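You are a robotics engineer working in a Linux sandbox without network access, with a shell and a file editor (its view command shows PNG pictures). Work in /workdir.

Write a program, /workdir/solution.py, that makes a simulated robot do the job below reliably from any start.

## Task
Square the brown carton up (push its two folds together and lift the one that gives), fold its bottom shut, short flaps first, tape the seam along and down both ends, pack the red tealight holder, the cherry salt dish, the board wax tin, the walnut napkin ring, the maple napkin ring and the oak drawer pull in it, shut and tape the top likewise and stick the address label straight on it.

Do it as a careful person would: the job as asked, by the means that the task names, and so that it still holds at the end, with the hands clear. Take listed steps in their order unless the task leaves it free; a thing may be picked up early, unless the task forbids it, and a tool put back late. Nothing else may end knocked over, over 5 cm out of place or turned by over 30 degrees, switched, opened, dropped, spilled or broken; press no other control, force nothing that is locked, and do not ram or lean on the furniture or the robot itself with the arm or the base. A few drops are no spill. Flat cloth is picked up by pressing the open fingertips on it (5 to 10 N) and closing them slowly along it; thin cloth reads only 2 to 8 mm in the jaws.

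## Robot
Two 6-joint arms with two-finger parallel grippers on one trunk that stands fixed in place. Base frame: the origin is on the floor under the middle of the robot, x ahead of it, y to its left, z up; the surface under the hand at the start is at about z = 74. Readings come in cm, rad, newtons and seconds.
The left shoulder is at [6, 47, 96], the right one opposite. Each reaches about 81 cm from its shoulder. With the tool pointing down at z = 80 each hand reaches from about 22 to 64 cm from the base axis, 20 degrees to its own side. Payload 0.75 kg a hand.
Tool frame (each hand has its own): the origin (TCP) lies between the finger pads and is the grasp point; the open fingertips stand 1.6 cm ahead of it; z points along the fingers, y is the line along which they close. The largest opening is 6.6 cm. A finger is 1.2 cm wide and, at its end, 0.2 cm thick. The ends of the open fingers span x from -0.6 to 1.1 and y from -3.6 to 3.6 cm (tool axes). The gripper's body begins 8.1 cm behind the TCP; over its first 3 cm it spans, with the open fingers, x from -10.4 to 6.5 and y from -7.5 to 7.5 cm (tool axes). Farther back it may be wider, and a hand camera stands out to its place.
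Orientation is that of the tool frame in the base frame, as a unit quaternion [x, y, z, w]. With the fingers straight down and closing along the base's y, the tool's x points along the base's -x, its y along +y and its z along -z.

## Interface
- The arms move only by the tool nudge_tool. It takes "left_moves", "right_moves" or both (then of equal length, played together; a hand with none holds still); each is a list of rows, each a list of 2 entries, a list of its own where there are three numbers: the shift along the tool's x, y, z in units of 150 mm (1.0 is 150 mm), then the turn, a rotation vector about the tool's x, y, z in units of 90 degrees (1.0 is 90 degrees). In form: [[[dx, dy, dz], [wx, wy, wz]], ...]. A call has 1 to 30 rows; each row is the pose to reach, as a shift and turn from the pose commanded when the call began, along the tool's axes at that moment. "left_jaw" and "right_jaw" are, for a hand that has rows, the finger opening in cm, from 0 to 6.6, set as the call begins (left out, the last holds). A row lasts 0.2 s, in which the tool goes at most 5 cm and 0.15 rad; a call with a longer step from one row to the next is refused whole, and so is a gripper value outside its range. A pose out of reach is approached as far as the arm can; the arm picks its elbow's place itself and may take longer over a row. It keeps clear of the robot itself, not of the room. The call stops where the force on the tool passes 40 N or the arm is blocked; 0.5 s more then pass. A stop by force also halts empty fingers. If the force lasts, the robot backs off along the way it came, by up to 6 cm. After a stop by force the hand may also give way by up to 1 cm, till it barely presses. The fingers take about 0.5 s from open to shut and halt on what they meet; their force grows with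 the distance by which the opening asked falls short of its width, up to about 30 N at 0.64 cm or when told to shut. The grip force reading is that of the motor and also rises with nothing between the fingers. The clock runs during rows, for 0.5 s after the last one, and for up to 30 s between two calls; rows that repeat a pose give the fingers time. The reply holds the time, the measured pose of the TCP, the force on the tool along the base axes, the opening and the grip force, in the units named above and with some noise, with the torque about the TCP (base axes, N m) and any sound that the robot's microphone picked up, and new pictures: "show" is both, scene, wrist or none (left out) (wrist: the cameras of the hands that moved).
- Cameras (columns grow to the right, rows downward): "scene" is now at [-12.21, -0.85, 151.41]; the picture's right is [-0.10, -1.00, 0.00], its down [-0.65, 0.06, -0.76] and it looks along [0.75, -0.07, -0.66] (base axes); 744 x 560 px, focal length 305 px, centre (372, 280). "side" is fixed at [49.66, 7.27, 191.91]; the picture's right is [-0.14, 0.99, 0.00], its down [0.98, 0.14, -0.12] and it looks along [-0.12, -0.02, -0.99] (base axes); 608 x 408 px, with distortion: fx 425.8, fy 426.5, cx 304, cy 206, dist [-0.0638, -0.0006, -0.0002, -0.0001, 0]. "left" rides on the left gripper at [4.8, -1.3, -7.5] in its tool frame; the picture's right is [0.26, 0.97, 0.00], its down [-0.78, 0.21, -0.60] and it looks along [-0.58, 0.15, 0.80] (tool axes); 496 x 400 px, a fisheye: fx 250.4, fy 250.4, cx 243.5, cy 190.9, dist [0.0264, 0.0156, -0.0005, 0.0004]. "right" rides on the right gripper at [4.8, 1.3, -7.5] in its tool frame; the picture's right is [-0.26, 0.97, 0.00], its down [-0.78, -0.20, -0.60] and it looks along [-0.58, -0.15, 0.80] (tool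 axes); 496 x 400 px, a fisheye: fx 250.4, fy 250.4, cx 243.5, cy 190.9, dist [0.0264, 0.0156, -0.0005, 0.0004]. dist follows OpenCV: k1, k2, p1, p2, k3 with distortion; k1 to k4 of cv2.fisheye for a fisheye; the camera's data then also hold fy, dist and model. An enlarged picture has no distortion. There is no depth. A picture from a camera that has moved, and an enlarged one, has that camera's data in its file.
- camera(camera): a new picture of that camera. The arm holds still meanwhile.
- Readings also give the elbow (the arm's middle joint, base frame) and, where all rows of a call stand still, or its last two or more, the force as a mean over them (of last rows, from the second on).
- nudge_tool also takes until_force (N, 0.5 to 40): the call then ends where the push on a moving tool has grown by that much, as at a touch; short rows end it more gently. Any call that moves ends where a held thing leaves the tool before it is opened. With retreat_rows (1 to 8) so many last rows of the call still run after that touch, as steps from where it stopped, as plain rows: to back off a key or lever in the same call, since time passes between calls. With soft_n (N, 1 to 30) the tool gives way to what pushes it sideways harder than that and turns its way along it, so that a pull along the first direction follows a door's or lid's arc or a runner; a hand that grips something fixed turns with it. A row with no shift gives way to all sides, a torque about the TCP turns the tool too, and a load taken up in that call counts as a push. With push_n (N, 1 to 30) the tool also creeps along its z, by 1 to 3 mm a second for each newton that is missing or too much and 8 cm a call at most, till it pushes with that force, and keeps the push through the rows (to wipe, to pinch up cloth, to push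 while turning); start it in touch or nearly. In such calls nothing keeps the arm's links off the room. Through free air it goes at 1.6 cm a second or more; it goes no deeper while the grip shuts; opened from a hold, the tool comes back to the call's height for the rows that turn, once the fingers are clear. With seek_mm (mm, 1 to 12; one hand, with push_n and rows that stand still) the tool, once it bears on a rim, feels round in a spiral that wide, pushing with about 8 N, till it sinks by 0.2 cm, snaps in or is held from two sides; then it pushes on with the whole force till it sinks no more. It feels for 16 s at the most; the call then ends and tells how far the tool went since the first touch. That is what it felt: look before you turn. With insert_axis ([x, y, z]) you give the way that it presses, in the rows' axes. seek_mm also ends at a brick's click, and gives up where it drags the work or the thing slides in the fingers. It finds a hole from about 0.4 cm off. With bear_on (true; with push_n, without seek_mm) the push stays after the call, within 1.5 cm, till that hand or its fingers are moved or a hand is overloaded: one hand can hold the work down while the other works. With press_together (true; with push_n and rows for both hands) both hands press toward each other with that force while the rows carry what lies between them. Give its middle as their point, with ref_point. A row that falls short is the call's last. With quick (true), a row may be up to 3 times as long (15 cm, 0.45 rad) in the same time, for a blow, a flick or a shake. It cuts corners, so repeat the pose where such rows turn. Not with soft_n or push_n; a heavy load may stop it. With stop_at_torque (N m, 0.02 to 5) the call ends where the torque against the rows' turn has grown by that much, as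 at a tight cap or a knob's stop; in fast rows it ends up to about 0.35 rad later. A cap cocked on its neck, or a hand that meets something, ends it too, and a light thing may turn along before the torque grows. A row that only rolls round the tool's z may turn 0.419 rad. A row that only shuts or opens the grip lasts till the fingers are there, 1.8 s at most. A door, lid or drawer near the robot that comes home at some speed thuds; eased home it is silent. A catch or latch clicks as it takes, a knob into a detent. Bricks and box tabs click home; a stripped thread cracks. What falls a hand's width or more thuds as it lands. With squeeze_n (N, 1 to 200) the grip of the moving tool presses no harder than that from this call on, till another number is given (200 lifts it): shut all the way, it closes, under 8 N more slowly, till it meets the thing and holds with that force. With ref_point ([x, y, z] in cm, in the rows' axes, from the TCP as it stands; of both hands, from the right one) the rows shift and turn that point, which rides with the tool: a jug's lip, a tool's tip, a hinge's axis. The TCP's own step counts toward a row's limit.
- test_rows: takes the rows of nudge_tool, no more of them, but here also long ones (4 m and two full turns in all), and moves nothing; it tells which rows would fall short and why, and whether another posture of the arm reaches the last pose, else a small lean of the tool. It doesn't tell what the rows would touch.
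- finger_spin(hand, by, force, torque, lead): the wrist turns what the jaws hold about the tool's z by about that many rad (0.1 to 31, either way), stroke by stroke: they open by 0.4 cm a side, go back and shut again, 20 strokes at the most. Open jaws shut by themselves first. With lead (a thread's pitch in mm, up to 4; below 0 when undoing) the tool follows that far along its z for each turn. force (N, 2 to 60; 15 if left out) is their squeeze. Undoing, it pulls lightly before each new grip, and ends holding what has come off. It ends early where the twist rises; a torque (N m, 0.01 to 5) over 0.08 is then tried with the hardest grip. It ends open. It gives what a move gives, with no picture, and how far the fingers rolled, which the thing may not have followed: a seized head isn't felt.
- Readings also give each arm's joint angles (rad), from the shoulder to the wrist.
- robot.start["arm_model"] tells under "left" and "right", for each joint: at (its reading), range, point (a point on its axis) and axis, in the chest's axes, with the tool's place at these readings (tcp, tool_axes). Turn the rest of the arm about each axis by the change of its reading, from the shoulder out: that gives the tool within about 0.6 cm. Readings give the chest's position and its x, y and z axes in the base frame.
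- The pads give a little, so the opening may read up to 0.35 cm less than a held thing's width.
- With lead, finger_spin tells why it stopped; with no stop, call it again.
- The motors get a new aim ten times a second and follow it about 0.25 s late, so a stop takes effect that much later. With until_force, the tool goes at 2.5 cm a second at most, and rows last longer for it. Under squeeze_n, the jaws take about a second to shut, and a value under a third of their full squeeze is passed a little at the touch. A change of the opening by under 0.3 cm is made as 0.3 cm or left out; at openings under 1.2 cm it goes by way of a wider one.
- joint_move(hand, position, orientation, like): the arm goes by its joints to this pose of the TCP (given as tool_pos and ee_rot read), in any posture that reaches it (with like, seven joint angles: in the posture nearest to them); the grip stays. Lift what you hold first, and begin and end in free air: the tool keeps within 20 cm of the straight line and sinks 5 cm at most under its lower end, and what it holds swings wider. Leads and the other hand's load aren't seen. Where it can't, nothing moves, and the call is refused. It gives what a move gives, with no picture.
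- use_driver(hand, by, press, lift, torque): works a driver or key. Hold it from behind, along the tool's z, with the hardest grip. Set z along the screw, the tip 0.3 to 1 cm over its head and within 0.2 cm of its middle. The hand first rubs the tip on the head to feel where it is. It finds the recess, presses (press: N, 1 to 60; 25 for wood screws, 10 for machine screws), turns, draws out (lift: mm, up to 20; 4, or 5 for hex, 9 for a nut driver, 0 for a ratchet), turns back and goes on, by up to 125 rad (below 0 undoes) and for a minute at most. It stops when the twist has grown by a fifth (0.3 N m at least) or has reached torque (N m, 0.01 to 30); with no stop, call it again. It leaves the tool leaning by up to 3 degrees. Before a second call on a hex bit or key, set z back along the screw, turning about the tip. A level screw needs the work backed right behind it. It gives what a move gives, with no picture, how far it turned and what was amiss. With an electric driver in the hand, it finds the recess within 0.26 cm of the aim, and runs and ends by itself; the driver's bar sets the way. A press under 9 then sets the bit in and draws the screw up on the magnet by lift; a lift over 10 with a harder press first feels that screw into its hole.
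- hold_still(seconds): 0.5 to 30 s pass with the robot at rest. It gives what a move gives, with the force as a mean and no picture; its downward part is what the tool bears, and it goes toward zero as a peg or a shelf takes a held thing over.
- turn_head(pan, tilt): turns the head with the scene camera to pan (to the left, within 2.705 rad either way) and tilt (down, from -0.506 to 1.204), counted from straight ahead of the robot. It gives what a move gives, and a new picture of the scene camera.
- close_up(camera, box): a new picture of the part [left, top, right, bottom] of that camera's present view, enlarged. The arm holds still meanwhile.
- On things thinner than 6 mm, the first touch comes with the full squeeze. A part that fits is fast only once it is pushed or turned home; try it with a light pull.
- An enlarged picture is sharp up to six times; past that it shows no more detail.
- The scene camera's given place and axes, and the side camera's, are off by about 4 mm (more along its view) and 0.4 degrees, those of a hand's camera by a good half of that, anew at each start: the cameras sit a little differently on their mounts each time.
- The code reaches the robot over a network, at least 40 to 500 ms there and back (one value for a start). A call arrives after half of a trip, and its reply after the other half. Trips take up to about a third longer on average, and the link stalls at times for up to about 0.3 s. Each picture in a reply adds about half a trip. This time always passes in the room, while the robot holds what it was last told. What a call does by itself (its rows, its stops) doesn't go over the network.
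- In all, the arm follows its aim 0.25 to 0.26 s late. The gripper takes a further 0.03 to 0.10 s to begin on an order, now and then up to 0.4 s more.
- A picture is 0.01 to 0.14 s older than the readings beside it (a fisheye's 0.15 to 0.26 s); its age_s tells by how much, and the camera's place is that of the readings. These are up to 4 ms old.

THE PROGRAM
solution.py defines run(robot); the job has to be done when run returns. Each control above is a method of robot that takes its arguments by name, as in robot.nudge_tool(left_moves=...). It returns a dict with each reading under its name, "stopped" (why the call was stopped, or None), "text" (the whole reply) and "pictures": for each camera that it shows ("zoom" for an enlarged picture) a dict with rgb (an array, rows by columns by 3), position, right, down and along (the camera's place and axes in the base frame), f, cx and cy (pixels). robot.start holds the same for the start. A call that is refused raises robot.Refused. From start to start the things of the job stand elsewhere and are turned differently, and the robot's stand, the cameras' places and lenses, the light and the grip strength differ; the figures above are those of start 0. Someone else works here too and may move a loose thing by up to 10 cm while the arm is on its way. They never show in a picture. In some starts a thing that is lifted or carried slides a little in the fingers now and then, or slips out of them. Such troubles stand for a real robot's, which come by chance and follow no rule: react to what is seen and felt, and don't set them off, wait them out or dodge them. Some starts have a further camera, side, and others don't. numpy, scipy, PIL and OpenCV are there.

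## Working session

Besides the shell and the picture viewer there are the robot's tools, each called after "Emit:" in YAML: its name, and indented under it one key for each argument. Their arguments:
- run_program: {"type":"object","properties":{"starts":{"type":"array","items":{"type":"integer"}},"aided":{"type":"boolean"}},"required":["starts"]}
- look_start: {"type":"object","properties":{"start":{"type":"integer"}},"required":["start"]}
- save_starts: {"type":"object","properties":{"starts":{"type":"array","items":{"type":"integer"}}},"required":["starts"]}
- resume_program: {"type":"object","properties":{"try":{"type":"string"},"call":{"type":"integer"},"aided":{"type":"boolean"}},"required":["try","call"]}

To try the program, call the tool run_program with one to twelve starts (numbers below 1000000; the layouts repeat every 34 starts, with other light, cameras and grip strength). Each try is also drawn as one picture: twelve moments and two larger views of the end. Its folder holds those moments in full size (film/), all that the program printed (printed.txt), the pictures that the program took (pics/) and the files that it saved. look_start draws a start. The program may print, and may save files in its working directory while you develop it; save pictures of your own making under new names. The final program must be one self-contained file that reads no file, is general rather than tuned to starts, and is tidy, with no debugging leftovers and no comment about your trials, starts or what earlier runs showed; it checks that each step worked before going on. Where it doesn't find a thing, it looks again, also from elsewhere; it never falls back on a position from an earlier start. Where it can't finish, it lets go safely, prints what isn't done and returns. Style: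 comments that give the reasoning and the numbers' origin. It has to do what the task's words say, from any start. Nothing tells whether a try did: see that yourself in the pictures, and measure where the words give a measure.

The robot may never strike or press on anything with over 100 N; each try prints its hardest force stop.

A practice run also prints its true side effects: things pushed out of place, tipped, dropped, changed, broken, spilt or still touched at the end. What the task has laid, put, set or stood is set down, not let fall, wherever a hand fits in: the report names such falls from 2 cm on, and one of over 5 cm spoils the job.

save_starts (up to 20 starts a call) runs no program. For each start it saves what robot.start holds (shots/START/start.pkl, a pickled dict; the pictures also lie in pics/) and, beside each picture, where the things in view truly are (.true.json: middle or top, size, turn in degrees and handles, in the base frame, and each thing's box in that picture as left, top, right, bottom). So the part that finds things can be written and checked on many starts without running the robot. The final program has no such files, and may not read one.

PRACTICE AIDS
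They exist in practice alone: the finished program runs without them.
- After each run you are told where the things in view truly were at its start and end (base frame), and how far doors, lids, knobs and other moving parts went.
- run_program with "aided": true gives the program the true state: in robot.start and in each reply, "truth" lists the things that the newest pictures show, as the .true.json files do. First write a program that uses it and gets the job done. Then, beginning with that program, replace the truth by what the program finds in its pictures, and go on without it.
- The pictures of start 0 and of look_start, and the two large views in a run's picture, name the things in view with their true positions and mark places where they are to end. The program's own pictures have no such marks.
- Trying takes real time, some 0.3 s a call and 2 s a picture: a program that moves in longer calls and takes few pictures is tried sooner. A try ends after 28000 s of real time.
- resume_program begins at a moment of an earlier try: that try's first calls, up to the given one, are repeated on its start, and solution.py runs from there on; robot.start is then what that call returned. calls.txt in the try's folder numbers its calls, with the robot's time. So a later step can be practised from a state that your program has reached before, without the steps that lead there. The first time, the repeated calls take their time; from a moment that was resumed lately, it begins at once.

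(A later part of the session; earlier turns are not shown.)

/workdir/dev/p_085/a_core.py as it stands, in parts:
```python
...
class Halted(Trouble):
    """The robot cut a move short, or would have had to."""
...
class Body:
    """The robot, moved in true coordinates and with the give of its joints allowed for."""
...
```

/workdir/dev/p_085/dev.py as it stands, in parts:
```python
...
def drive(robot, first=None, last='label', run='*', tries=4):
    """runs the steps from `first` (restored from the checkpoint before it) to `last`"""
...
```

```bash
cd /workdir/dev/p; cat h_gun.py
```

```text
# ---------------------------------------------------------------------------------------------
# Handling the tape gun
# ---------------------------------------------------------------------------------------------

def gun_axes(pitch, e):
    """The gun's own x, y and z when it stands over a line along e, its head down by the pitch."""
    x = e * np.cos(rad(pitch)) - Z * np.sin(rad(pitch))
    y = e * np.sin(rad(pitch)) + Z * np.cos(rad(pitch))
    return np.column_stack([x, y, np.cross(x, y)])


def tipped_gun(share, yaw):
    """Its axes on the way from lying on its plate (0) to standing at a pitch of 65 (1)."""
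    lying = about_z(rad(yaw))
    return spin(share * spin_of(gun_axes(65, lying[:, 0]) @ lying.T)) @ lying


def by_size(*ranges):
    """All changes of x, y and yaw in these ranges, the smallest first; 5 degrees count as 1 cm."""
    return np.array(sorted(itertools.product(*ranges), key=lambda c: np.hypot(c[0], c[1]) + abs(c[2]) / 5))


class GunHandling(Step):
    """Slides the lying gun about with the right hand, and gets it back if it has fallen."""

    # In the gun's frame: the grip close behind the head, where the weight twists it least, a grip
    # at the handle's end, and the middle of the gun's 0.42 kg.
    GRIP, END, MIDDLE = vec(-9.1, -2.6, 2.3), vec(-15.5, -2.6, 3.1), vec(-1.9, -1, 2.4)
    WEIGHT = -0.42 * 9.81 * Z
    HULL = np.concatenate(HEAD)

    def __init__(self, bench):
        super().__init__(bench)
        self.gun = bench.gun
        self.home = None     # where it lay when the hand first took it
        self.fell_at = None  # where it has left the fingers, until it is found on its plate again

    def room(self, points):
        """The least distance from points (last but one axis) to the carton and the other things."""
        return np.minimum(self.bench.room(points, without=[self.gun]),
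                          self.carton.distance(points).min(axis=-1))

    def wrist_yaw(self, point, yaw, most):
        """A yaw of the hand at a point, counted the way the wrist turns from the arm's heading."""
        outward = azimuth(point - self.right.shoulder)
        return outward + np.clip(wrap(yaw - outward), -most, most)

    def hand_at(self, point, yaw, held=DOWN):
        return point, about_z(rad(self.wrist_yaw(point, yaw, 165))) @ held

    def at_handle(self, place, held=DOWN):
        return self.hand_at(placed(self.GRIP, *place), place[2], held)

    def holds_gun(self):
        return 1.5 < self.body.opening(self.right) < 3.2  # the handle is 2.2 cm wide, the roller 2.4

    def take(self, pose, squeeze=200):
        body, right = self.body, self.right
        self.fly(right, raised(pose, 14), right_jaw=5)
        body.go(right, [raised(pose, 8), raised(pose, 4.5), pose], step=1.5)
        body.jaws(right, 0, rows=6, squeeze_n=squeeze)
        log_hand(self, 'gun gripped', right)
        if not self.holds_gun():
            self.let_gun_go()
            raise Trouble('the fingers missed the tape gun')

    def grip_gun(self, held=DOWN):
        seen = None
        while seen is None or np.abs(self.gun.place - seen)[:2].max() > 1.5:
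            seen = self.gun.place
            self.fly(self.right, raised(self.at_handle(seen, held), 14), right_jaw=5)
            self.bench.spot(self.gun)
        self.take(self.at_handle(self.gun.place, held))
        if self.home is None:
            self.home = self.gun.place.copy()

    def let_gun_go(self):
        self.right.load, self.right.push_at = [], TIP
        self.body.jaws(self.right, 5, squeeze_n=200)
        self.rise(14, self.right)

    def drag(self, way):
        """Moves the gun over the table, which rubs with about 2 N, and lets it go."""
        try:
            rubbed = [(p, R, 2 * unit(last[0] - p)) for last, (p, R) in zip(way, way[1:])]
            self.body.go(self.right, rubbed + way[-1:], step=1, twist=0.06)
        finally:
            self.let_gun_go()

    def route(self, goal):
        """Places by which the gun slides to a goal: straight on, or in a bow round what is in the way."""
        gun = self.gun
        start, goal = (vec(x, y, self.wrist_yaw(placed(self.GRIP, x, y, yaw), yaw, 180))
                       for x, y, yaw in (gun.place, goal))
        shares = np.linspace(0, 1, 16)[:, None]
        waves = np.sin(np.pi * shares * (1, 2))
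        outline = np.concatenate([self.HULL[::2], gun.solid, gun.spots, swept([(self.GRIP, DOWN)], 2.2)[::2]])
        steps = vec(4, 4, 20, 2, 2, 10)

        def places(bow):
            return start + shares * (goal - start) + waves @ bow.reshape(2, 3)

        def merit(bow):
            room = self.room(np.array([gun.at(outline, place) for place in places(bow)]))
            on_table = places(bow)[:, 0] - self.bench.front - 6
            return np.minimum(np.minimum(room, on_table), 1.5).sum() - 0.5 * np.abs(bow / steps).sum()

        across = left_of(goal - start) / max(np.linalg.norm(level(goal - start)), 1)
        bows = [climb(merit, np.r_[by * across, NONE], steps, 3) for by in (0, -12, 12)]
        return places(max(bows, key=lambda pair: pair[1])[0])

    def slide_gun(self, goal, slack=0.5):
        """Slides the gun to a place, unless it lies within slack cm of it. Tells whether it did."""
        if np.abs(self.gun.points(goal) - self.gun.points()).max() < slack:
            return False
        self.grip_gun()
        self.drag([self.at_handle(place) for place in self.route(goal)])
        self.gun.place = goal.copy()
        log_hand(self, f'gun slid {goal.round(1)} {Dev.seen["red tape gun"]["centre"]}', self.right)
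        return True

    def slide_home(self):
        if self.home is None:
            return
        if self.fell_at is not None:
            self.recover()
        for _ in range(3):
            self.bench.spot(self.gun)
            if not self.slide_gun(self.home, 2):
                return
            self.bench.retire(self.right)
        raise Trouble("the tape gun isn't back at its place")

    # ----- after a fall -----

    def find_fallen(self):
        """It rests on its plate, on its roll, or on edge on two of handle, roller and roll."""
        def guesses(edges, near, reach):
            for axes in (np.eye(3), turn(X, 180), *(gun_axes(pitch, X) for pitch in (-7, 130, 201))):
                gun = FallenGun(axes)
                gun.place, merit = gun.find(edges, near, reach)
                log('  fallen', gun.place.round(1), round(merit, 2)) if merit > 0.15 else None
                yield merit, gun

        def likeliest(found):
            return max(found, key=lambda pair: pair[0])

        merit, gun = likeliest(guesses(self.bench.edges(block((25, -68, TABLE), (80, 25, TABLE))), vec(52, -22), (28, 46)))
        near = gun.place[:2] if merit > 0.12 else self.fell_at[:2]
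        looks = self.bench.looks(vec(*near, TABLE) + block((-8, -8, 0), (8, 8, 8)), 8.0, self.right)
        for edges, reach in looks:
            merit, gun = likeliest([(merit, gun), *guesses(edges, near, (reach, reach))])
            if merit > 0.22:
                break
        if merit < 0.1:  # between the two, it is probably half hidden by the carton
            raise Trouble("the fallen tape gun can't be seen")
        return gun

    def topple(self, gun):
        """Pushes over a gun that stands on edge: onto its plate, if there is room on that side."""
        x, _, z = gun.solid.T

        def at_roll(side, by):  # so far beside the middle of the roll's upper half
            return poke(self.right, gun.at(gun.lift + vec(0, side * by - 2.9, 3.8)))

        def room(side):
            lying = gun.at(np.column_stack([x, side * (z + 2.9) - 2.9, 0 * z + 3]))
            return min(self.room(np.r_[lying, swept([at_roll(side, -5.5)], 0)]), 0) + 2 * side

        side = max((1, -1), key=room)
        self.fly(self.right, raised(at_roll(side, -7), 14), right_jaw=0)
        self.body.go(self.right, [at_roll(side, -5.5), at_roll(side, 3.5)], step=1)
        self.rise(12, self.right)

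    def handle_grip(self, gun, place):
        """The hand's pose at the handle of a gun that lies flat, or None if it can't get there."""
        if gun.axes[2, 2] > 0:
            pose = self.at_handle(place)
        else:
            pose = self.hand_at(gun.at(gun.lying(self.END), place), place[2] + 180)
        leant = self.right.within_reach(pose)
        # So low down, the shoulder is at its stop from about 64 cm on.
        if (np.linalg.norm(level(pose[0] - self.right.shoulder)) < 63.5 and self.right.ease(leant) > 0 and
                self.room(swept([leant], 5)) > 0.3):
            return pose
        return None

    def tow(self, gun):
        """Pulls a gun by its roller to where the hand can get at its handle."""
        # The blade and the plate lie behind the roller, on a line 37 degrees off the gun's axis.
        ahead = azimuth(gun.axes @ heading(-37))

        def hand(place, flip):
            pose = self.hand_at(gun.at(gun.lying(ROLLER), place), place[2] + ahead + flip)
            return self.right.within_reach(pose)

        def room(place, flip):  # of the gun and of the hand
            return vec(self.room(gun.points(place)[::2]), self.room(swept([hand(place, flip)], 5)))

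        for change in by_size(range(-28, 13, 4), range(-28, 29, 4), range(-90, 91, 15)):
            places = gun.place + np.linspace(0, 1, 7)[:, None] * change
            if all(self.handle_grip(gun, places[-1] + (more, 0, 0)) for more in (0, 2)):
                for flip in (0, 180):
                    way, tight = [hand(place, flip) for place in places], np.minimum(room(gun.place, flip), 1) - 0.5
                    if (tight[1] > -2 and self.right.ease(*way) > 0 and
                            all(np.all(room(place, flip) > tight) for place in places)):
                        log('  tow', change, flip, tight.round(1))
                        self.take(way[0])
                        self.drag(way)
                        return
        raise Trouble('the fallen tape gun is out of reach')

    def turn_gun_over(self, gun):
        """Held lightly by its handle's end, it swings head down; then it is laid on its other side."""
        body, right = self.body, self.right
        outline = np.concatenate([HANDLE, self.HULL, self.HULL + 6 * X, swept([(self.END, DOWN)], 5)])
        place, _ = climb(lambda at: min(self.room(placed(outline, *at)), 3) - np.abs(at - self.home).sum() / 20,
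                         self.home, (2, 2, 6), 2)
        end, upright = self.hand_at(placed(self.END, *place), place[2])

        def lowered(angle, tilt, spare=0):  # the head is 26 cm from the grip, and is dragged a little
            point = end + 30 * (1 - np.cos(rad(angle))) * heading(place[2]) + (26 * np.sin(rad(angle)) + spare) * Z
            return point, turn(heading(place[2] + 90), -tilt) @ upright

        p, R = self.handle_grip(gun, gun.place)
        self.take((p, R), squeeze=12)
        right.load = [(self.WEIGHT, NONE)]
        body.go(right, [(p + ahead * heading(gun.place[2]) + up * Z, R)
                        for ahead, up in ((2, 12), (8, 22), (14, 33))], step=2)
        log_hand(self, f'hangs {Dev.seen["red tape gun"]}', right)
        body.go(right, body.arc(right, lowered(68, 0, 9)), step=2, twist=0.1, hold=2)
        body.jaws(right, 0, squeeze_n=200)  # now the pads hold it at some 25 degrees from plumb
        body.go(right, lowered(68, 40, 4), step=1.5, twist=0.07)
        log_hand(self, f'tilted {place.round()} {Dev.seen["red tape gun"]}', right)
        body.go(right, [lowered(angle, 0.6 * angle) for angle in (68, 55, 40, 20, 0)], step=1.5, twist=0.07)
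        self.let_gun_go()

    def recover(self):
        """Gets the fallen gun to lie on its plate with its handle in reach."""
        for _ in range(7):
            self.bench.retire(self.right)
            gun = self.find_fallen()
            self.gun.place = gun.place
            if abs(gun.axes[2, 2]) < 0.5:
                self.topple(gun)
            elif not self.handle_grip(gun, gun.place):
                self.tow(gun)
            elif gun.axes[2, 2] < 0:
                self.turn_gun_over(gun)
            else:
                self.fell_at = None
                return
        raise Trouble("the fallen tape gun won't lie on its plate")
```

```bash
cd /workdir/dev/p; cat h_tape.py i_pack.py
```

```text
# ---------------------------------------------------------------------------------------------
# Taping
# ---------------------------------------------------------------------------------------------

class Taping(GunHandling):
    # Tool axes in the gun's frame. Slanted toward the head, the fingers let the wrist follow all pitches.
    HELD = frame_zy(leaning((-X, 30)), -Y)
    # For each N of their squeeze, the pads hold 1.4 N cm before the handle twists between them and
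    # wedges them apart, and then 0.23 N cm more for each degree.
    HOLD, GIVE = 1.4, 0.23
    # The heavy gun is carried low, and tipped only so far that it would fall back on its plate.
    CARRIED = 0.7
    # What the scene camera sees of the standing gun: the roll, the roller and the tape between them.
    MARKS = np.concatenate([circle(5.3 * Z, 5.4, -140, 140, 24), circle(5.3 * Z, 3.75, count=24),
                            circle(0.5 * Z, 5.4, -130, -50, 8), circle(ROLLER + 2.5 * Z, 1.22, count=12),
                            line((4.8, 2.5, 5.3), (9.5, -6.6, 5.3), 1)[3:],
                            line((11.6, -6.7, 0.5), (11.6, -6.7, 5.3), 1)])

    def __init__(self, bench):
        super().__init__(bench)
        self.held = self.HELD  # the tool's axes in the frame of an upright gun
        self.aside = 0.0  # by how much the roller is aimed left of the seam, to end up on it
        self.squeeze = None  # the force of the grip on the handle

    def holding(self, roller, axes, force=NONE):
        """The hand's pose for a place of the roller, the gun's axes and a push on the roller.

        Pushed, the gun turns between the pads about the fingers' length, so the hand turns back
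        by as much; else the push would fall short, and the roller would bear on one end only.
        """
        R = axes @ self.held
        lever = R @ self.right.push_at
        weight, middle = self.right.load[0]
        torque = (np.cross(lever, force) + np.cross(R @ middle, weight)) @ axes[:, 2]
        torque /= np.clip(self.squeeze, 23, 30)  # the range in which HOLD and GIVE apply
        twist = (torque - np.clip(torque, -self.HOLD, self.HOLD)) / self.GIVE
        return roller - lever, turn(R[:, 2], -twist / (R[:, 2] @ axes[:, 2])) @ R, force

    def over_table(self, roller, axes, clearance):
        """The hand's pose for a gun whose roller is over a point, and which clears the table."""
        height = TABLE + clearance - ((self.HULL - ROLLER) @ axes[2]).min()
        return level(roller) + height * Z + axes @ (self.GRIP - ROLLER), axes @ self.HELD

    def way_up(self, place):
        """Lifted flat, the gun would swing in the jaws; so its head stays down while it is tipped up."""
        return [self.at_handle(place, self.HELD)] + [
            self.over_table(placed(ROLLER, *place), tipped_gun(share, place[2]),
                            np.interp(share, [0, 0.2, 0.5, self.CARRIED], [0, 0.6, 0.8, 3]))
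            for share in np.linspace(0.1, self.CARRIED, 7)]

    def beside_carton(self):
        """Where the gun leaves the table: near the shoulder, which lifts more from there."""
        carton = self.carton
        return self.over_table(carton.centre + 19 * carton.e - 17 * carton.n,
                               tipped_gun(self.CARRIED, carton.yaw + 20), 3)

    def near_seam(self, along, aside, up, pitch):
        carton = self.carton
        return self.holding(carton.top + along * carton.e + aside * carton.n + up * Z, gun_axes(pitch, carton.e))

    def lifting_place(self):
        """The nearest place at which the hand clears the deck and the wrist can stand the gun up."""
        gun = self.gun

        def room(place):
            return self.room(gun.points(place)[::4])

        tight = min(room(gun.place) - 0.2, 1)
        for change in by_size(range(-12, 13), range(-8, 13, 2), range(-24, 25, 8)):
            way = self.way_up(gun.place + change)
            head = np.concatenate([p + (self.HULL - self.GRIP) @ self.HELD @ R.T for p, R in way[3:]])
            way = [raised(way[0], by) for by in (14, 10, 6, 3)] + way
            spare = change.any()  # for the error of the slide
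            # With the standing gun over 62 cm from its axis, the shoulder stalls.
            if (np.linalg.norm(level(gun.at(ROLLER, gun.place + change) - self.right.shoulder)) < 62 - spare and
                    self.right.ease(*way) > 4 + 2 * spare and
                    self.room(np.r_[swept(way, 5), head]) > 0.4 + 0.4 * spare and
                    all(room(gun.place + change * share) > tight for share in (0.33, 0.67, 1))):
                log('  gun', gun.place.round(1), change)
                return gun.place + change
        raise Trouble('there is no room to stand the tape gun up')

    def lift_gun(self):
        self.held, self.aside = self.HELD, 0.0
        self.squeeze = self.body.reading['right_grasp_force']
        self.right.load = [(self.WEIGHT, self.HELD.T @ (self.MIDDLE - self.GRIP))]
        self.right.push_at = self.HELD.T @ (ROLLER - self.GRIP)
        self.body.go(self.right, self.way_up(self.gun.place), step=1.5, twist=0.07)
        log_gun(self, 'stands')
        self.body.go(self.right, self.beside_carton(), step=2, twist=0.07)
        log_gun(self, 'beside')

    def lay_gun_down(self):
        """From wherever it is: off the carton, over to its place and down the way it came."""
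        body, right, carton = self.body, self.right, self.carton
        way = self.way_up(self.gun.place)
        p, R = right.aim[:2]
        roller = p + R @ right.push_at
        if (roller - carton.top) @ carton.n > -12:  # it rises toward the shoulder, in case that has stalled
            body.shift(right, (carton.top[2] + 6 - roller[2]) * Z - 4 * carton.n, step=1.5)
            body.go(right, [self.near_seam(4, -17, 5, 65), self.beside_carton()], step=2, twist=0.07)
            log_gun(self, 'beside')
        else:
            way = way[:1 + np.argmin([np.linalg.norm(pose[0] - p) for pose in way])]
        body.go(right, way[::-1], step=1.5, twist=0.07)

    def return_gun(self):
        """Lays it down where it was lifted. If it has slipped out, it is fetched from where it fell."""
        right = self.right
        for _ in range(3):
            with suppress(Halted):
                if self.holds_gun():
                    self.lay_gun_down()
                    self.let_gun_go()
                    return
        print('The tape gun has left the fingers before it was laid down.')
        log('RETRY gun slipped', Dev.n)
        self.fell_at = right.aim[0] + right.aim[1] @ right.push_at
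        self.bench.draw_back()
        with suppress(Trouble):  # it is tried again when the gun is needed
            self.slide_home()

    def measure_gun(self):
        """The gun's weight tilts it in the jaws, by up to 12 degrees or 4 cm at the roller."""
        p, R = self.body.pose(self.right)
        axes = R @ self.HELD.T

        def strokes(slip):  # a rotation vector in degrees, and a shift along the handle
            return p + slip[3] * axes[:, 0] + (self.MARKS - self.GRIP) @ (axes @ spin(rad(slip[:3]))).T

        def merit(slip, blur=4):  # flat pads leave it little room to turn about its other axes
            return edges.agreement(strokes(slip), blur).mean() - (0.005, 0, 0.01, 0.02) @ slip ** 2

        edges = self.bench.edges(strokes(np.zeros(4)), 5)
        slip = max((vec(0, tilt, twist, 0) for tilt in range(-8, 17) for twist in (-2, 0, 2)), key=merit)
        for blur, share in ((4, 1), (1, 0.3)):
            slip, fit = climb(lambda trial: merit(trial, blur), slip, share * vec(1, 1, 1, 0.3), 3)
        log('  gun in hand', slip.round(1), f'{fit:.2f}')
        if fit < 0.3:
            raise Trouble("the tape gun doesn't sit right in the fingers")
        tilt = rad(slip[1]) * Y
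        self.right.push_at = self.HELD.T @ (spin(tilt) @ (ROLLER - self.GRIP) + slip[3] * X)
        # Set quite upright, it would swing back by two thirds of the tilt at the first push. Left
        # to lean by over 7 degrees, it would stand on the roller's rim and keel over farther.
        self.held = spin(rad(max(slip[1] / 3, slip[1] - 6)) * Y).T @ self.HELD

    def roll(self, *spots, step=0.7, twist=0.05):
        """Takes the roller through spots: along the seam, up from the top, pitch, push along, push up.

        Tape sticks to the seam only within about 1.5 cm of it, so each call corrects the next.
        """
        carton = self.carton
        self.body.heard = []
        # Twisted by a wall's push, the gun yields to the right: by so many cm per N on the near
        # wall, where its weight adds to the twist, and by 0.7 of that on the far one.
        drift = np.interp(self.squeeze, (21, 25, 33), (0.32, 0.2, 0.09))
        self.body.go(self.right, [
            self.holding(carton.top + along * carton.e + up * Z +
                         (self.aside + drift * max(-push, 0.7 * push)) * carton.n,
                         gun_axes(pitch, carton.e), push * carton.e + push_up * Z)
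            for along, up, pitch, push, push_up in spots], step=step, twist=twist)
        off = (self.body.pose(self.right)[0] - self.right.aim[0]) @ carton.n + self.aside
        p, R = self.body.pose(self.right)
        off += (R - self.right.aim[1]) @ self.right.push_at @ carton.n
        self.aside = np.clip(self.aside - 0.6 * off, -1.2, 1.2)
        log_gun(self, str(spots[-1]))
        if spots[-1][:2] in Dev.shots: log_side(self, str(spots[-1]))

    def hold_aside(self):
        """The left hand leaves the seam to the gun and presses near the long wall instead."""
        carton, body = self.carton, self.body
        p, R, _ = self.left.aim
        body.go(self.left, [(p + 1.5 * Z, R), (p + 5 * Z - carton.e + 2 * carton.n, R),
                            (p + 6 * Z + 10 * carton.n, R)], step=2)
        R = frame_zx(leaning((carton.n, 38)), -carton.n)
        spot = carton.top + 6.5 * carton.n
        self.fly(self.left, tip_at(spot + 5 * Z + 2.5 * carton.n, R), left_jaw=0)
        body.go(self.left, [tip_at(spot + 1.5 * Z, R), tip_at(spot + 0.2 * Z, R, 18 * Z)], step=1)

    def lay_strip(self):
        """Up the far wall, along the seam and down the near wall, with the roller lifted at the edges."""
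        body = self.body
        wall, top = LENGTH / 2 + CARD + 1.25, 1.35  # the roller's middle when it touches them
        far, near = 6, -6  # the walls' push on the roller; tape sticks from about 4.5 N on
        body.go(self.right, [self.near_seam(17, -16, 1, 70), self.near_seam(17, -4, 4, 87)], step=2.5, twist=0.06)
        self.measure_gun()
        self.roll((17, 3, 88, 0, 0), (wall + 1.5, -5, 94, 0, 0), step=2)
        self.roll((wall, -5, 105, 0, 0))
        self.roll((wall, -5, 105, far, 0))
        self.roll((wall, -3, 105, far, 0))
        self.roll((wall, -0.8, 105, far, 0))
        self.roll((wall, -0.8, 102, 0, 0), (wall + 0.5, 0.8, 98, 0, 0), (wall - 0.5, 2.6, 95, 0, 0), (8.3, 2.6, 90, 0, 0))
        self.roll((8.3, top, 90, 0, 8))
        self.roll((6.5, top, 88, 0, 8))
        self.hold_aside()
        self.roll((1.5, top, 83, 0, 8))
        self.roll((-4, top, 77, 0, 8))
        self.roll((-9.8, top, 72, 0, 8))
        self.roll((-9.8, top, 72, 0, 0), (-10, 2.6, 70, 0, 0), (-14, 2.3, 55, 0, 0))
        # The tape bridges the corner only if the roller comes down within 2 cm of it.
        self.roll((-14, -1.45, 38, 0, 0), (-wall, -1.45, 38, 0, 0))
        self.roll((-wall, -1.45, 38, near, 0))
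        self.roll((-wall, -5.4, 38, near, 0), step=0.4)
        # From a pitch of 47 on, the blade meets the wall and cuts the tape.
        self.roll((-wall, -5.2, 53, -3, 0))
        self.roll((-wall, -5.2, 53, 0, 0), (-wall - 2, -4, 55, 0, 0))
        self.roll((-16, 0, 65, 0, 0), (-16, 6, 72, 0, 0), step=2, twist=0.08)

    def across(self, view, points, first, last):
        """The tints on lines across the seam, from first to last cm left of some points."""
        offsets = np.linspace(first, last, 49)[:, None] * self.carton.n
        return sample(view.tints(), view.project(points[..., None, :] + offsets))

    def seam_taped(self, view):
        """A bare seam shows as a line that is darker by about 0.7; the tape hides it."""
        alongs = np.linspace(-10.2, 10.2, 12)[:, None] + np.linspace(-0.3, 0.3, 5)
        light = self.across(view, self.carton.top + alongs[..., None] * self.carton.e, -1.2, 1.2)
        light = light[..., 2].mean(axis=1)
        log('  seam', (100 * (np.median(light, axis=1) - light.min(axis=1))).round().astype(int))
        return np.all(np.median(light, axis=1) - light.min(axis=1) < 0.2)

    def end_taped(self, view, way):
        """On the walls the tape is more orange than the card beside it, by 0.35 or more."""
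        points = self.carton.top + (LENGTH / 2 + CARD) * way - np.arange(1, 5.1, 0.25)[:, None] * Z
        middle, *sides = (self.across(view, points, *band).mean(axis=1) @ vec(1, -1, 0)
                          for band in ((-1.5, 1.5), (3.3, 4.5), (-4.5, -3.3)))
        log('  end', (10 * (middle - np.max(sides, axis=0))).round().astype(int))
        return np.all(middle - np.max(sides, axis=0) > 0.15)

    def inspect(self):
        """Looks for the tape on the seam and on both ends; only a hand's camera sees the far one."""
        scene = self.bench.see_carton().view
        carton = self.carton
        e, n = carton.e, carton.n
        end = (LENGTH / 2 + CARD) * e
        pose = carton.top + end + 5.6 * e - 3 * n + 3 * Z, frame_zx(0.4 * n - 0.9 * Z, e)
        beside = pose[0] - 10 * n + 4 * Z, pose[1]
        self.fly(self.right, beside, right_jaw=6.6)
        self.body.go(self.right, pose, hold=1)
        behind = self.bench.hand_view(self.right, carton.top + end - 3 * Z, 6)
        self.body.go(self.right, beside)
        self.bench.retire(self.right)
        log_view(self, 'far leg', behind); log_view(self, 'taped', scene)
        parts = {'the far end': self.end_taped(behind, e), 'the seam': self.seam_taped(scene),
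                 'the near end': self.end_taped(scene, -e)}
        bare = [part for part, taped in parts.items() if not taped]
        if bare:
            raise Trouble('tape is missing on ' + ' and '.join(bare))

    def make_ready(self):
        if self.fell_at is not None:
            self.slide_home()
        self.bench.spot(self.gun)
        self.slide_gun(self.lifting_place())

    def run(self):
        """Tapes the flaps that the left hand holds shut."""
        self.grip_gun(self.HELD)
        try:
            self.lift_gun()
            self.lay_strip()
        finally:
            self.return_gun()
        self.rise(3, self.left)
        self.bench.draw_back()
        self.inspect()


# ---------------------------------------------------------------------------------------------
# Packing
# ---------------------------------------------------------------------------------------------

class Packing(Step):
    # For each ware: its place along and across the carton, and how far the fingers point toward
    # the far end there. The short flaps have to swing down between the wares and the end walls,
    # so a ware stands either within 5.5 cm of the middle or against a wall; the tin is low enough.
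    SLOTS = {'red tealight holder': (-1, 2.9, 12), 'cherry salt dish': (1.5, -2.9, 16),
             'board wax tin': (-7, 2.9, -20), 'walnut napkin ring': (8.56, 2.9, 27),
             'maple napkin ring': (8.56, -2.9, 27), 'oak drawer pull': (-8.7, -2.9, -27)}
    GRIP = 1.9  # height over a ware's foot at which the pads take it
    ROLL = 18   # the hand leans away from the nearer long wall, or its rail would meet that

    @staticmethod
    def gripping(point, e, along, lean, roll=0):
        """Fingers that close across e. At an end wall, the hand's block is on the other side."""
        R = turn(e, roll) @ turn(left_of(e), -lean) @ frame_zx(-Z, e if along > 3 else -e)
        return point - 0.7 * R[:, 2], R

    def grasp(self, ware, slot):
        """The hand's pose at a ware: with room for it on its way down and up, and little to turn.

        If it has to lean otherwise than at the slot, the ware will be set down tilted by that much.
        """
        bench, (along, _, lean) = self.bench, slot
        options = []
        for yaw, more in itertools.product(np.arange(0, 360, ware.period or 10), (0, -9, 9, 18)):
            if abs(lean) + more > 32:  # the block would come too near the table
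                continue
            yaw += ware.place[2]
            pose = self.gripping(ware.at(self.GRIP * Z), heading(yaw), along, lean + more * np.sign(lean))
            way = [pose] + [self.left.within_reach(raised(pose, by)) for by in (4, 8, 13, 18)]
            hand = swept(way, 6.6)
            room = min(bench.room(hand, [bench.board, ware]), self.carton.distance(hand).min(), 1.2)
            merit = 2 * room + min(self.left.ease(*way), 10) / 2 - 0.06 * abs(more)
            options.append((merit - 0.003 * abs(wrap(yaw - self.carton.yaw)), pose))
        return max(options, key=lambda option: option[0])[1]

    def pick(self, ware, slot):
        """The pose in which the hand has got hold of the ware, or None."""
        body, left = self.body, self.left
        self.fly(left, raised(self.grasp(ware, slot), 15), left_jaw=6.6)
        seen = ware.place
        self.bench.spot_ware(ware)
        pose = self.grasp(ware, slot)
        if np.abs(ware.place - seen)[:2].max() > 1:
            return None
        self.fly(left, raised(pose, 15))
        body.go(left, [raised(pose, 8), raised(pose, 3.7)], step=2.5)
        # A last look, by the hand's camera: someone may have moved the ware just now.
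        edges = Edges(self.bench.hand_view(left, ware.points(), 3))
        fit = ware.traced(edges, ware.place, ((8, 0.4), (3, 0.2), (1, 0.1)))[1]
        log(f'  last look {ware.name} {fit:.2f}')
        if fit > 0.3:
            body.go(left, pose, step=1)
            body.jaws(left, 0, rows=6, squeeze_n=20)
            log_hand(self, ware.name, left)
            if self.holds(ware):
                return pose
            body.jaws(left, 6.6)
        body.go(left, raised(pose, 15), step=2)
        return None

    def holds(self, ware):
        """The pads give, so the opening reads up to 0.35 cm less than the ware's width."""
        return abs(self.body.opening(self.left) + 0.2 - np.ptp(ware.solid[:, 0])) < 0.5

    def put(self, ware, slot):
        """Sets the ware down in the carton, and returns the hand's way out."""
        body, left, carton = self.body, self.left, self.carton
        along, across, lean = slot
        width, middle = body.opening(left), level(carton.centre) + TABLE * Z
        # The ware comes down on its lower rim, onto the short flaps or the long ones between them.
        height = CARD * (2 if abs(along) > 1 else 1.5) + self.GRIP + 0.45 * width * np.sin(rad(self.ROLL)) + 0.1
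        pose = self.gripping(middle + along * carton.e + across * carton.n + height * Z, carton.e,
                             along, lean, self.ROLL * np.sign(across))
        short = pose[0] - np.sign(along) * (abs(along) > 8) * carton.e, pose[1]  # 1 cm off the end wall
        above = self.gripping(middle + 0.6 * along * carton.e + 0.5 * across * carton.n + 22 * Z,
                              carton.e, along, lean / 2, -8)
        self.fly(left, above)
        body.go(left, [raised(short, 9), raised(short, 2)], step=2)
        body.go(left, [raised(short, 0.5), raised(pose, 0.3), pose], step=0.7)
        log_hand(self, 'in', left)
        if not self.holds(ware):
            raise Halted(f'the {ware.name} is no longer in the fingers')
        body.jaws(left, min(6.6, width + 0.8))
        return [raised(pose, 2), raised(short, 4), raised(short, 9), above]

    def pack(self, ware):
        body, left, slot = self.body, self.left, self.SLOTS[ware.name]
        if ware not in self.bench.goods:  # an earlier attempt has got it in
            return
        pose = next(filter(None, (self.pick(ware, slot) for _ in range(6))), None)
        if pose is None:
            raise Trouble(f"the {ware.name} couldn't be picked up")
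        try:
            body.go(left, raised(pose, 18.5), step=3)
            way_out = self.put(ware, slot)
        except Halted:
            self.put_back(ware, pose)
            raise
        self.bench.goods.remove(ware)
        body.go(left, way_out, step=2)
        log_goods(self)

    def put_back(self, ware, pose):
        """After a stop the ware goes back to where it stood, unless it has slipped out."""
        body, left = self.body, self.left
        p, R = left.aim[:2]
        if self.holds(ware):
            with suppress(Halted):
                body.go(left, (vec(*p[:2], pose[0][2] + 18.5), R), step=1.5)
                self.fly(left, raised(pose, 18.5))
                body.go(left, [raised(pose, 3), raised(pose, 0.3)], step=1.5)
            body.jaws(left, 6.6)
        elif np.all(np.abs(self.carton.axes[:2] @ (p - self.carton.centre)) < (LENGTH / 2, WIDTH / 2)):
            self.bench.goods.remove(ware)  # it fell into the carton
        else:
            ware.place = vec(*p[:2], 0)
```

```bash
cd /workdir/dev/p; cat x2.py; cat > x9.py <<'E'

def run(robot):
    state = dict(done=False)
    pick = ['arc 86', 'arc 70', 'arc 140'][int(abs(robot.start['left_tool_pos'][0]) * 100) % 3]
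    _lf = log_fold
    def lf(job, tag):
        _lf(job, tag)
        if tag == pick and not state['done']:
            state['done'] = True
            if tag == 'arc 140': return
            raise Halted('deliberate at ' + tag)
    globals()['log_fold'] = lf
    _go = Body.go
    def go(self, arm, way, **o):
        if pick == 'arc 140' and isinstance(way, list) and len(way) == 11 and arm is self.right and not state['done']:
            _go(self, arm, way[:4], **o); state['done'] = True; raise Halted('deliberate at 105')
        return _go(self, arm, way, **o)
    Body.go = go
    drive(robot, last='stand')
E
./mk [a-w]_*.py dev.py x2.py; cd ..; export PYTHONPATH=.:$PYTHONPATH; OMP_NUM_THREADS=1 timeout 550 python3 mock4.py 2>&1 | tail -30 | cut -c1-200; cd p; ./mk [a-w]_*.py dev.py x9.py
```

```text
def run(robot): drive(robot)
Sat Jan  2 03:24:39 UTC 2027
multiprocessing.pool.RemoteTraceback: 
"""
Traceback (most recent call last):
  File "/workdir/dev/mock4.py", line 77, in dry
    try: f()
         ~^^
  File "<string>", line 2609, in run
  File "<string>", line 2551, in still_in_feeder
  File "<string>", line 1087, in edges
  File "<string>", line 1071, in view
  File "<string>", line 426, in __init__
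TypeError: 'NoneType' object is not subscriptable
"""

The above exception was the direct cause of the following exception:

Traceback (most recent call last):
  File "/workdir/dev/mock4.py", line 87, in <module>
    for r in p.imap(dry,[int(a) for a in sys.argv[1:]] or range(34)): print(r)
             ~~~~~~^^^^^^^^^^^^^^^^^^^^^^^^^^^^^^^^^^^^^^^^^^^^^^^^^
TypeError: 'NoneType' object is not subscriptable
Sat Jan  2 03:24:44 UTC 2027
```

```bash
cd /workdir/dev; grep -n "Labelling" mock4.py; sed -n 60,87p mock4.py | cut -c1-220
```

```text
45:g['Edges']=Edges; Thing.traced=lambda s,*a:(s.place,1); Taping.measure_gun=lambda s:None; Taping.seam_taped=Taping.end_taped=lambda *a:True; Folding.short_flaps_down=lambda s:True; Taping.slide_home=lambda s:(s.slide_gun(s.home,2),s.bench.retire(s.right)); Labelling.inspect=lambda s:0
                    deck=np.maximum(P[a][:,0]-18,P[a][:,2]-83).min(),table=P[a][16:,2].min()-74,lim=deg(np.minimum(q-a.LOW,a.HIGH-q)).min(),q5=deg(abs(q[4])),wall=P[a][:,1].min()-B.label.place[1]+16,tau=11-tau,
                    box=panel_gap(c,P[a]) if ('retire' in tag or 'sw_' in tag or (tag[:4]=='pack' and (p[2]>90 or 'pick' in tag))) and tag[:5] not in('squar','stand') else 99)
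                if tau or (tag[:4]=='tape' and a.name=='right' and tag[6:] in('lift_gun','lay_gun_down','lay_strip')):
                    G=p+(np.r_[Taping.HULL,B.gun.solid,(B.gun.solid[:4]+B.gun.solid[4:])/2]-Taping.GRIP)@(R@Taping.HELD.T).T
                    if tag[:4]=='tape':
                        new['gun']=min(B.label.distance(G).min(),np.maximum(G[:,0]-18,G[:,2]-83).min(),(B.back+.5*(G[:,2]-74)-G[:,0]+99*(G[:,1]<-30)).min())
                        if tag[6:] in('lift_gun','lay_gun_down'): new['gbox']=min(panel_gap(c,G),panel_gap(c,P[a]))
                for k in new: o[k]=min(o[k],new[k])
        a,b=P.values(); o['hands']=min(o['hands'],np.linalg.norm(a[:,None]-b,axis=2).min())
    return '; '.join(t[:14]+' '+' '.join(f'{k}={v:.1f}' for k,v in o.items() if v<lim[k]) for t,o in out.items() if any(v<lim[k] for k,v in o.items()))
def dry(n,W=None,only=None):
    B=fake(n); e=''; Ws=[]
    wp=Turning.free_place
    def place(s,*u,**k): Ws.append(list(W) if W else wp(s,*u,**k)); return Ws[-1]
    Turning.free_place=place; G=[]; g['log']=lambda *a:G.append(a[2].tolist()) if a[0] in('  gun','  label at') else 0
    for tag,(_,f) in list(zip('seen square stand tape1 over shunt spread pack pack pack pack pack pack tape2 home label'.split(),Job(B).steps))[1:]:
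        B.body.tag=tag
        try: f()
        except Trouble as t:
            e+=f' !{tag}.{"".join(where(traceback.extract_tb(t.__traceback__)))}: {t}'
            for a in B.body.arms: a.q=a.posture(*park(a),like=np.zeros(6),bend=1); a.aim=park(a)+(NONE,); a.sent=a.chain(a.q)[:2]; a.load=[]
            if tag in('square','stand','over'): break
    Turning.free_place=wp
    return f'{n} {np.array(Ws).ravel().round().astype(int).tolist()} gun{G[:1]} lab{G[-1][1:]} {report(B)}{e}'.replace('. ',' ')
if __name__=='__main__':
    from multiprocessing import Pool
    with Pool(2) as p:
        for r in p.imap(dry,[int(a) for a in sys.argv[1:]] or range(34)): print(r)
```

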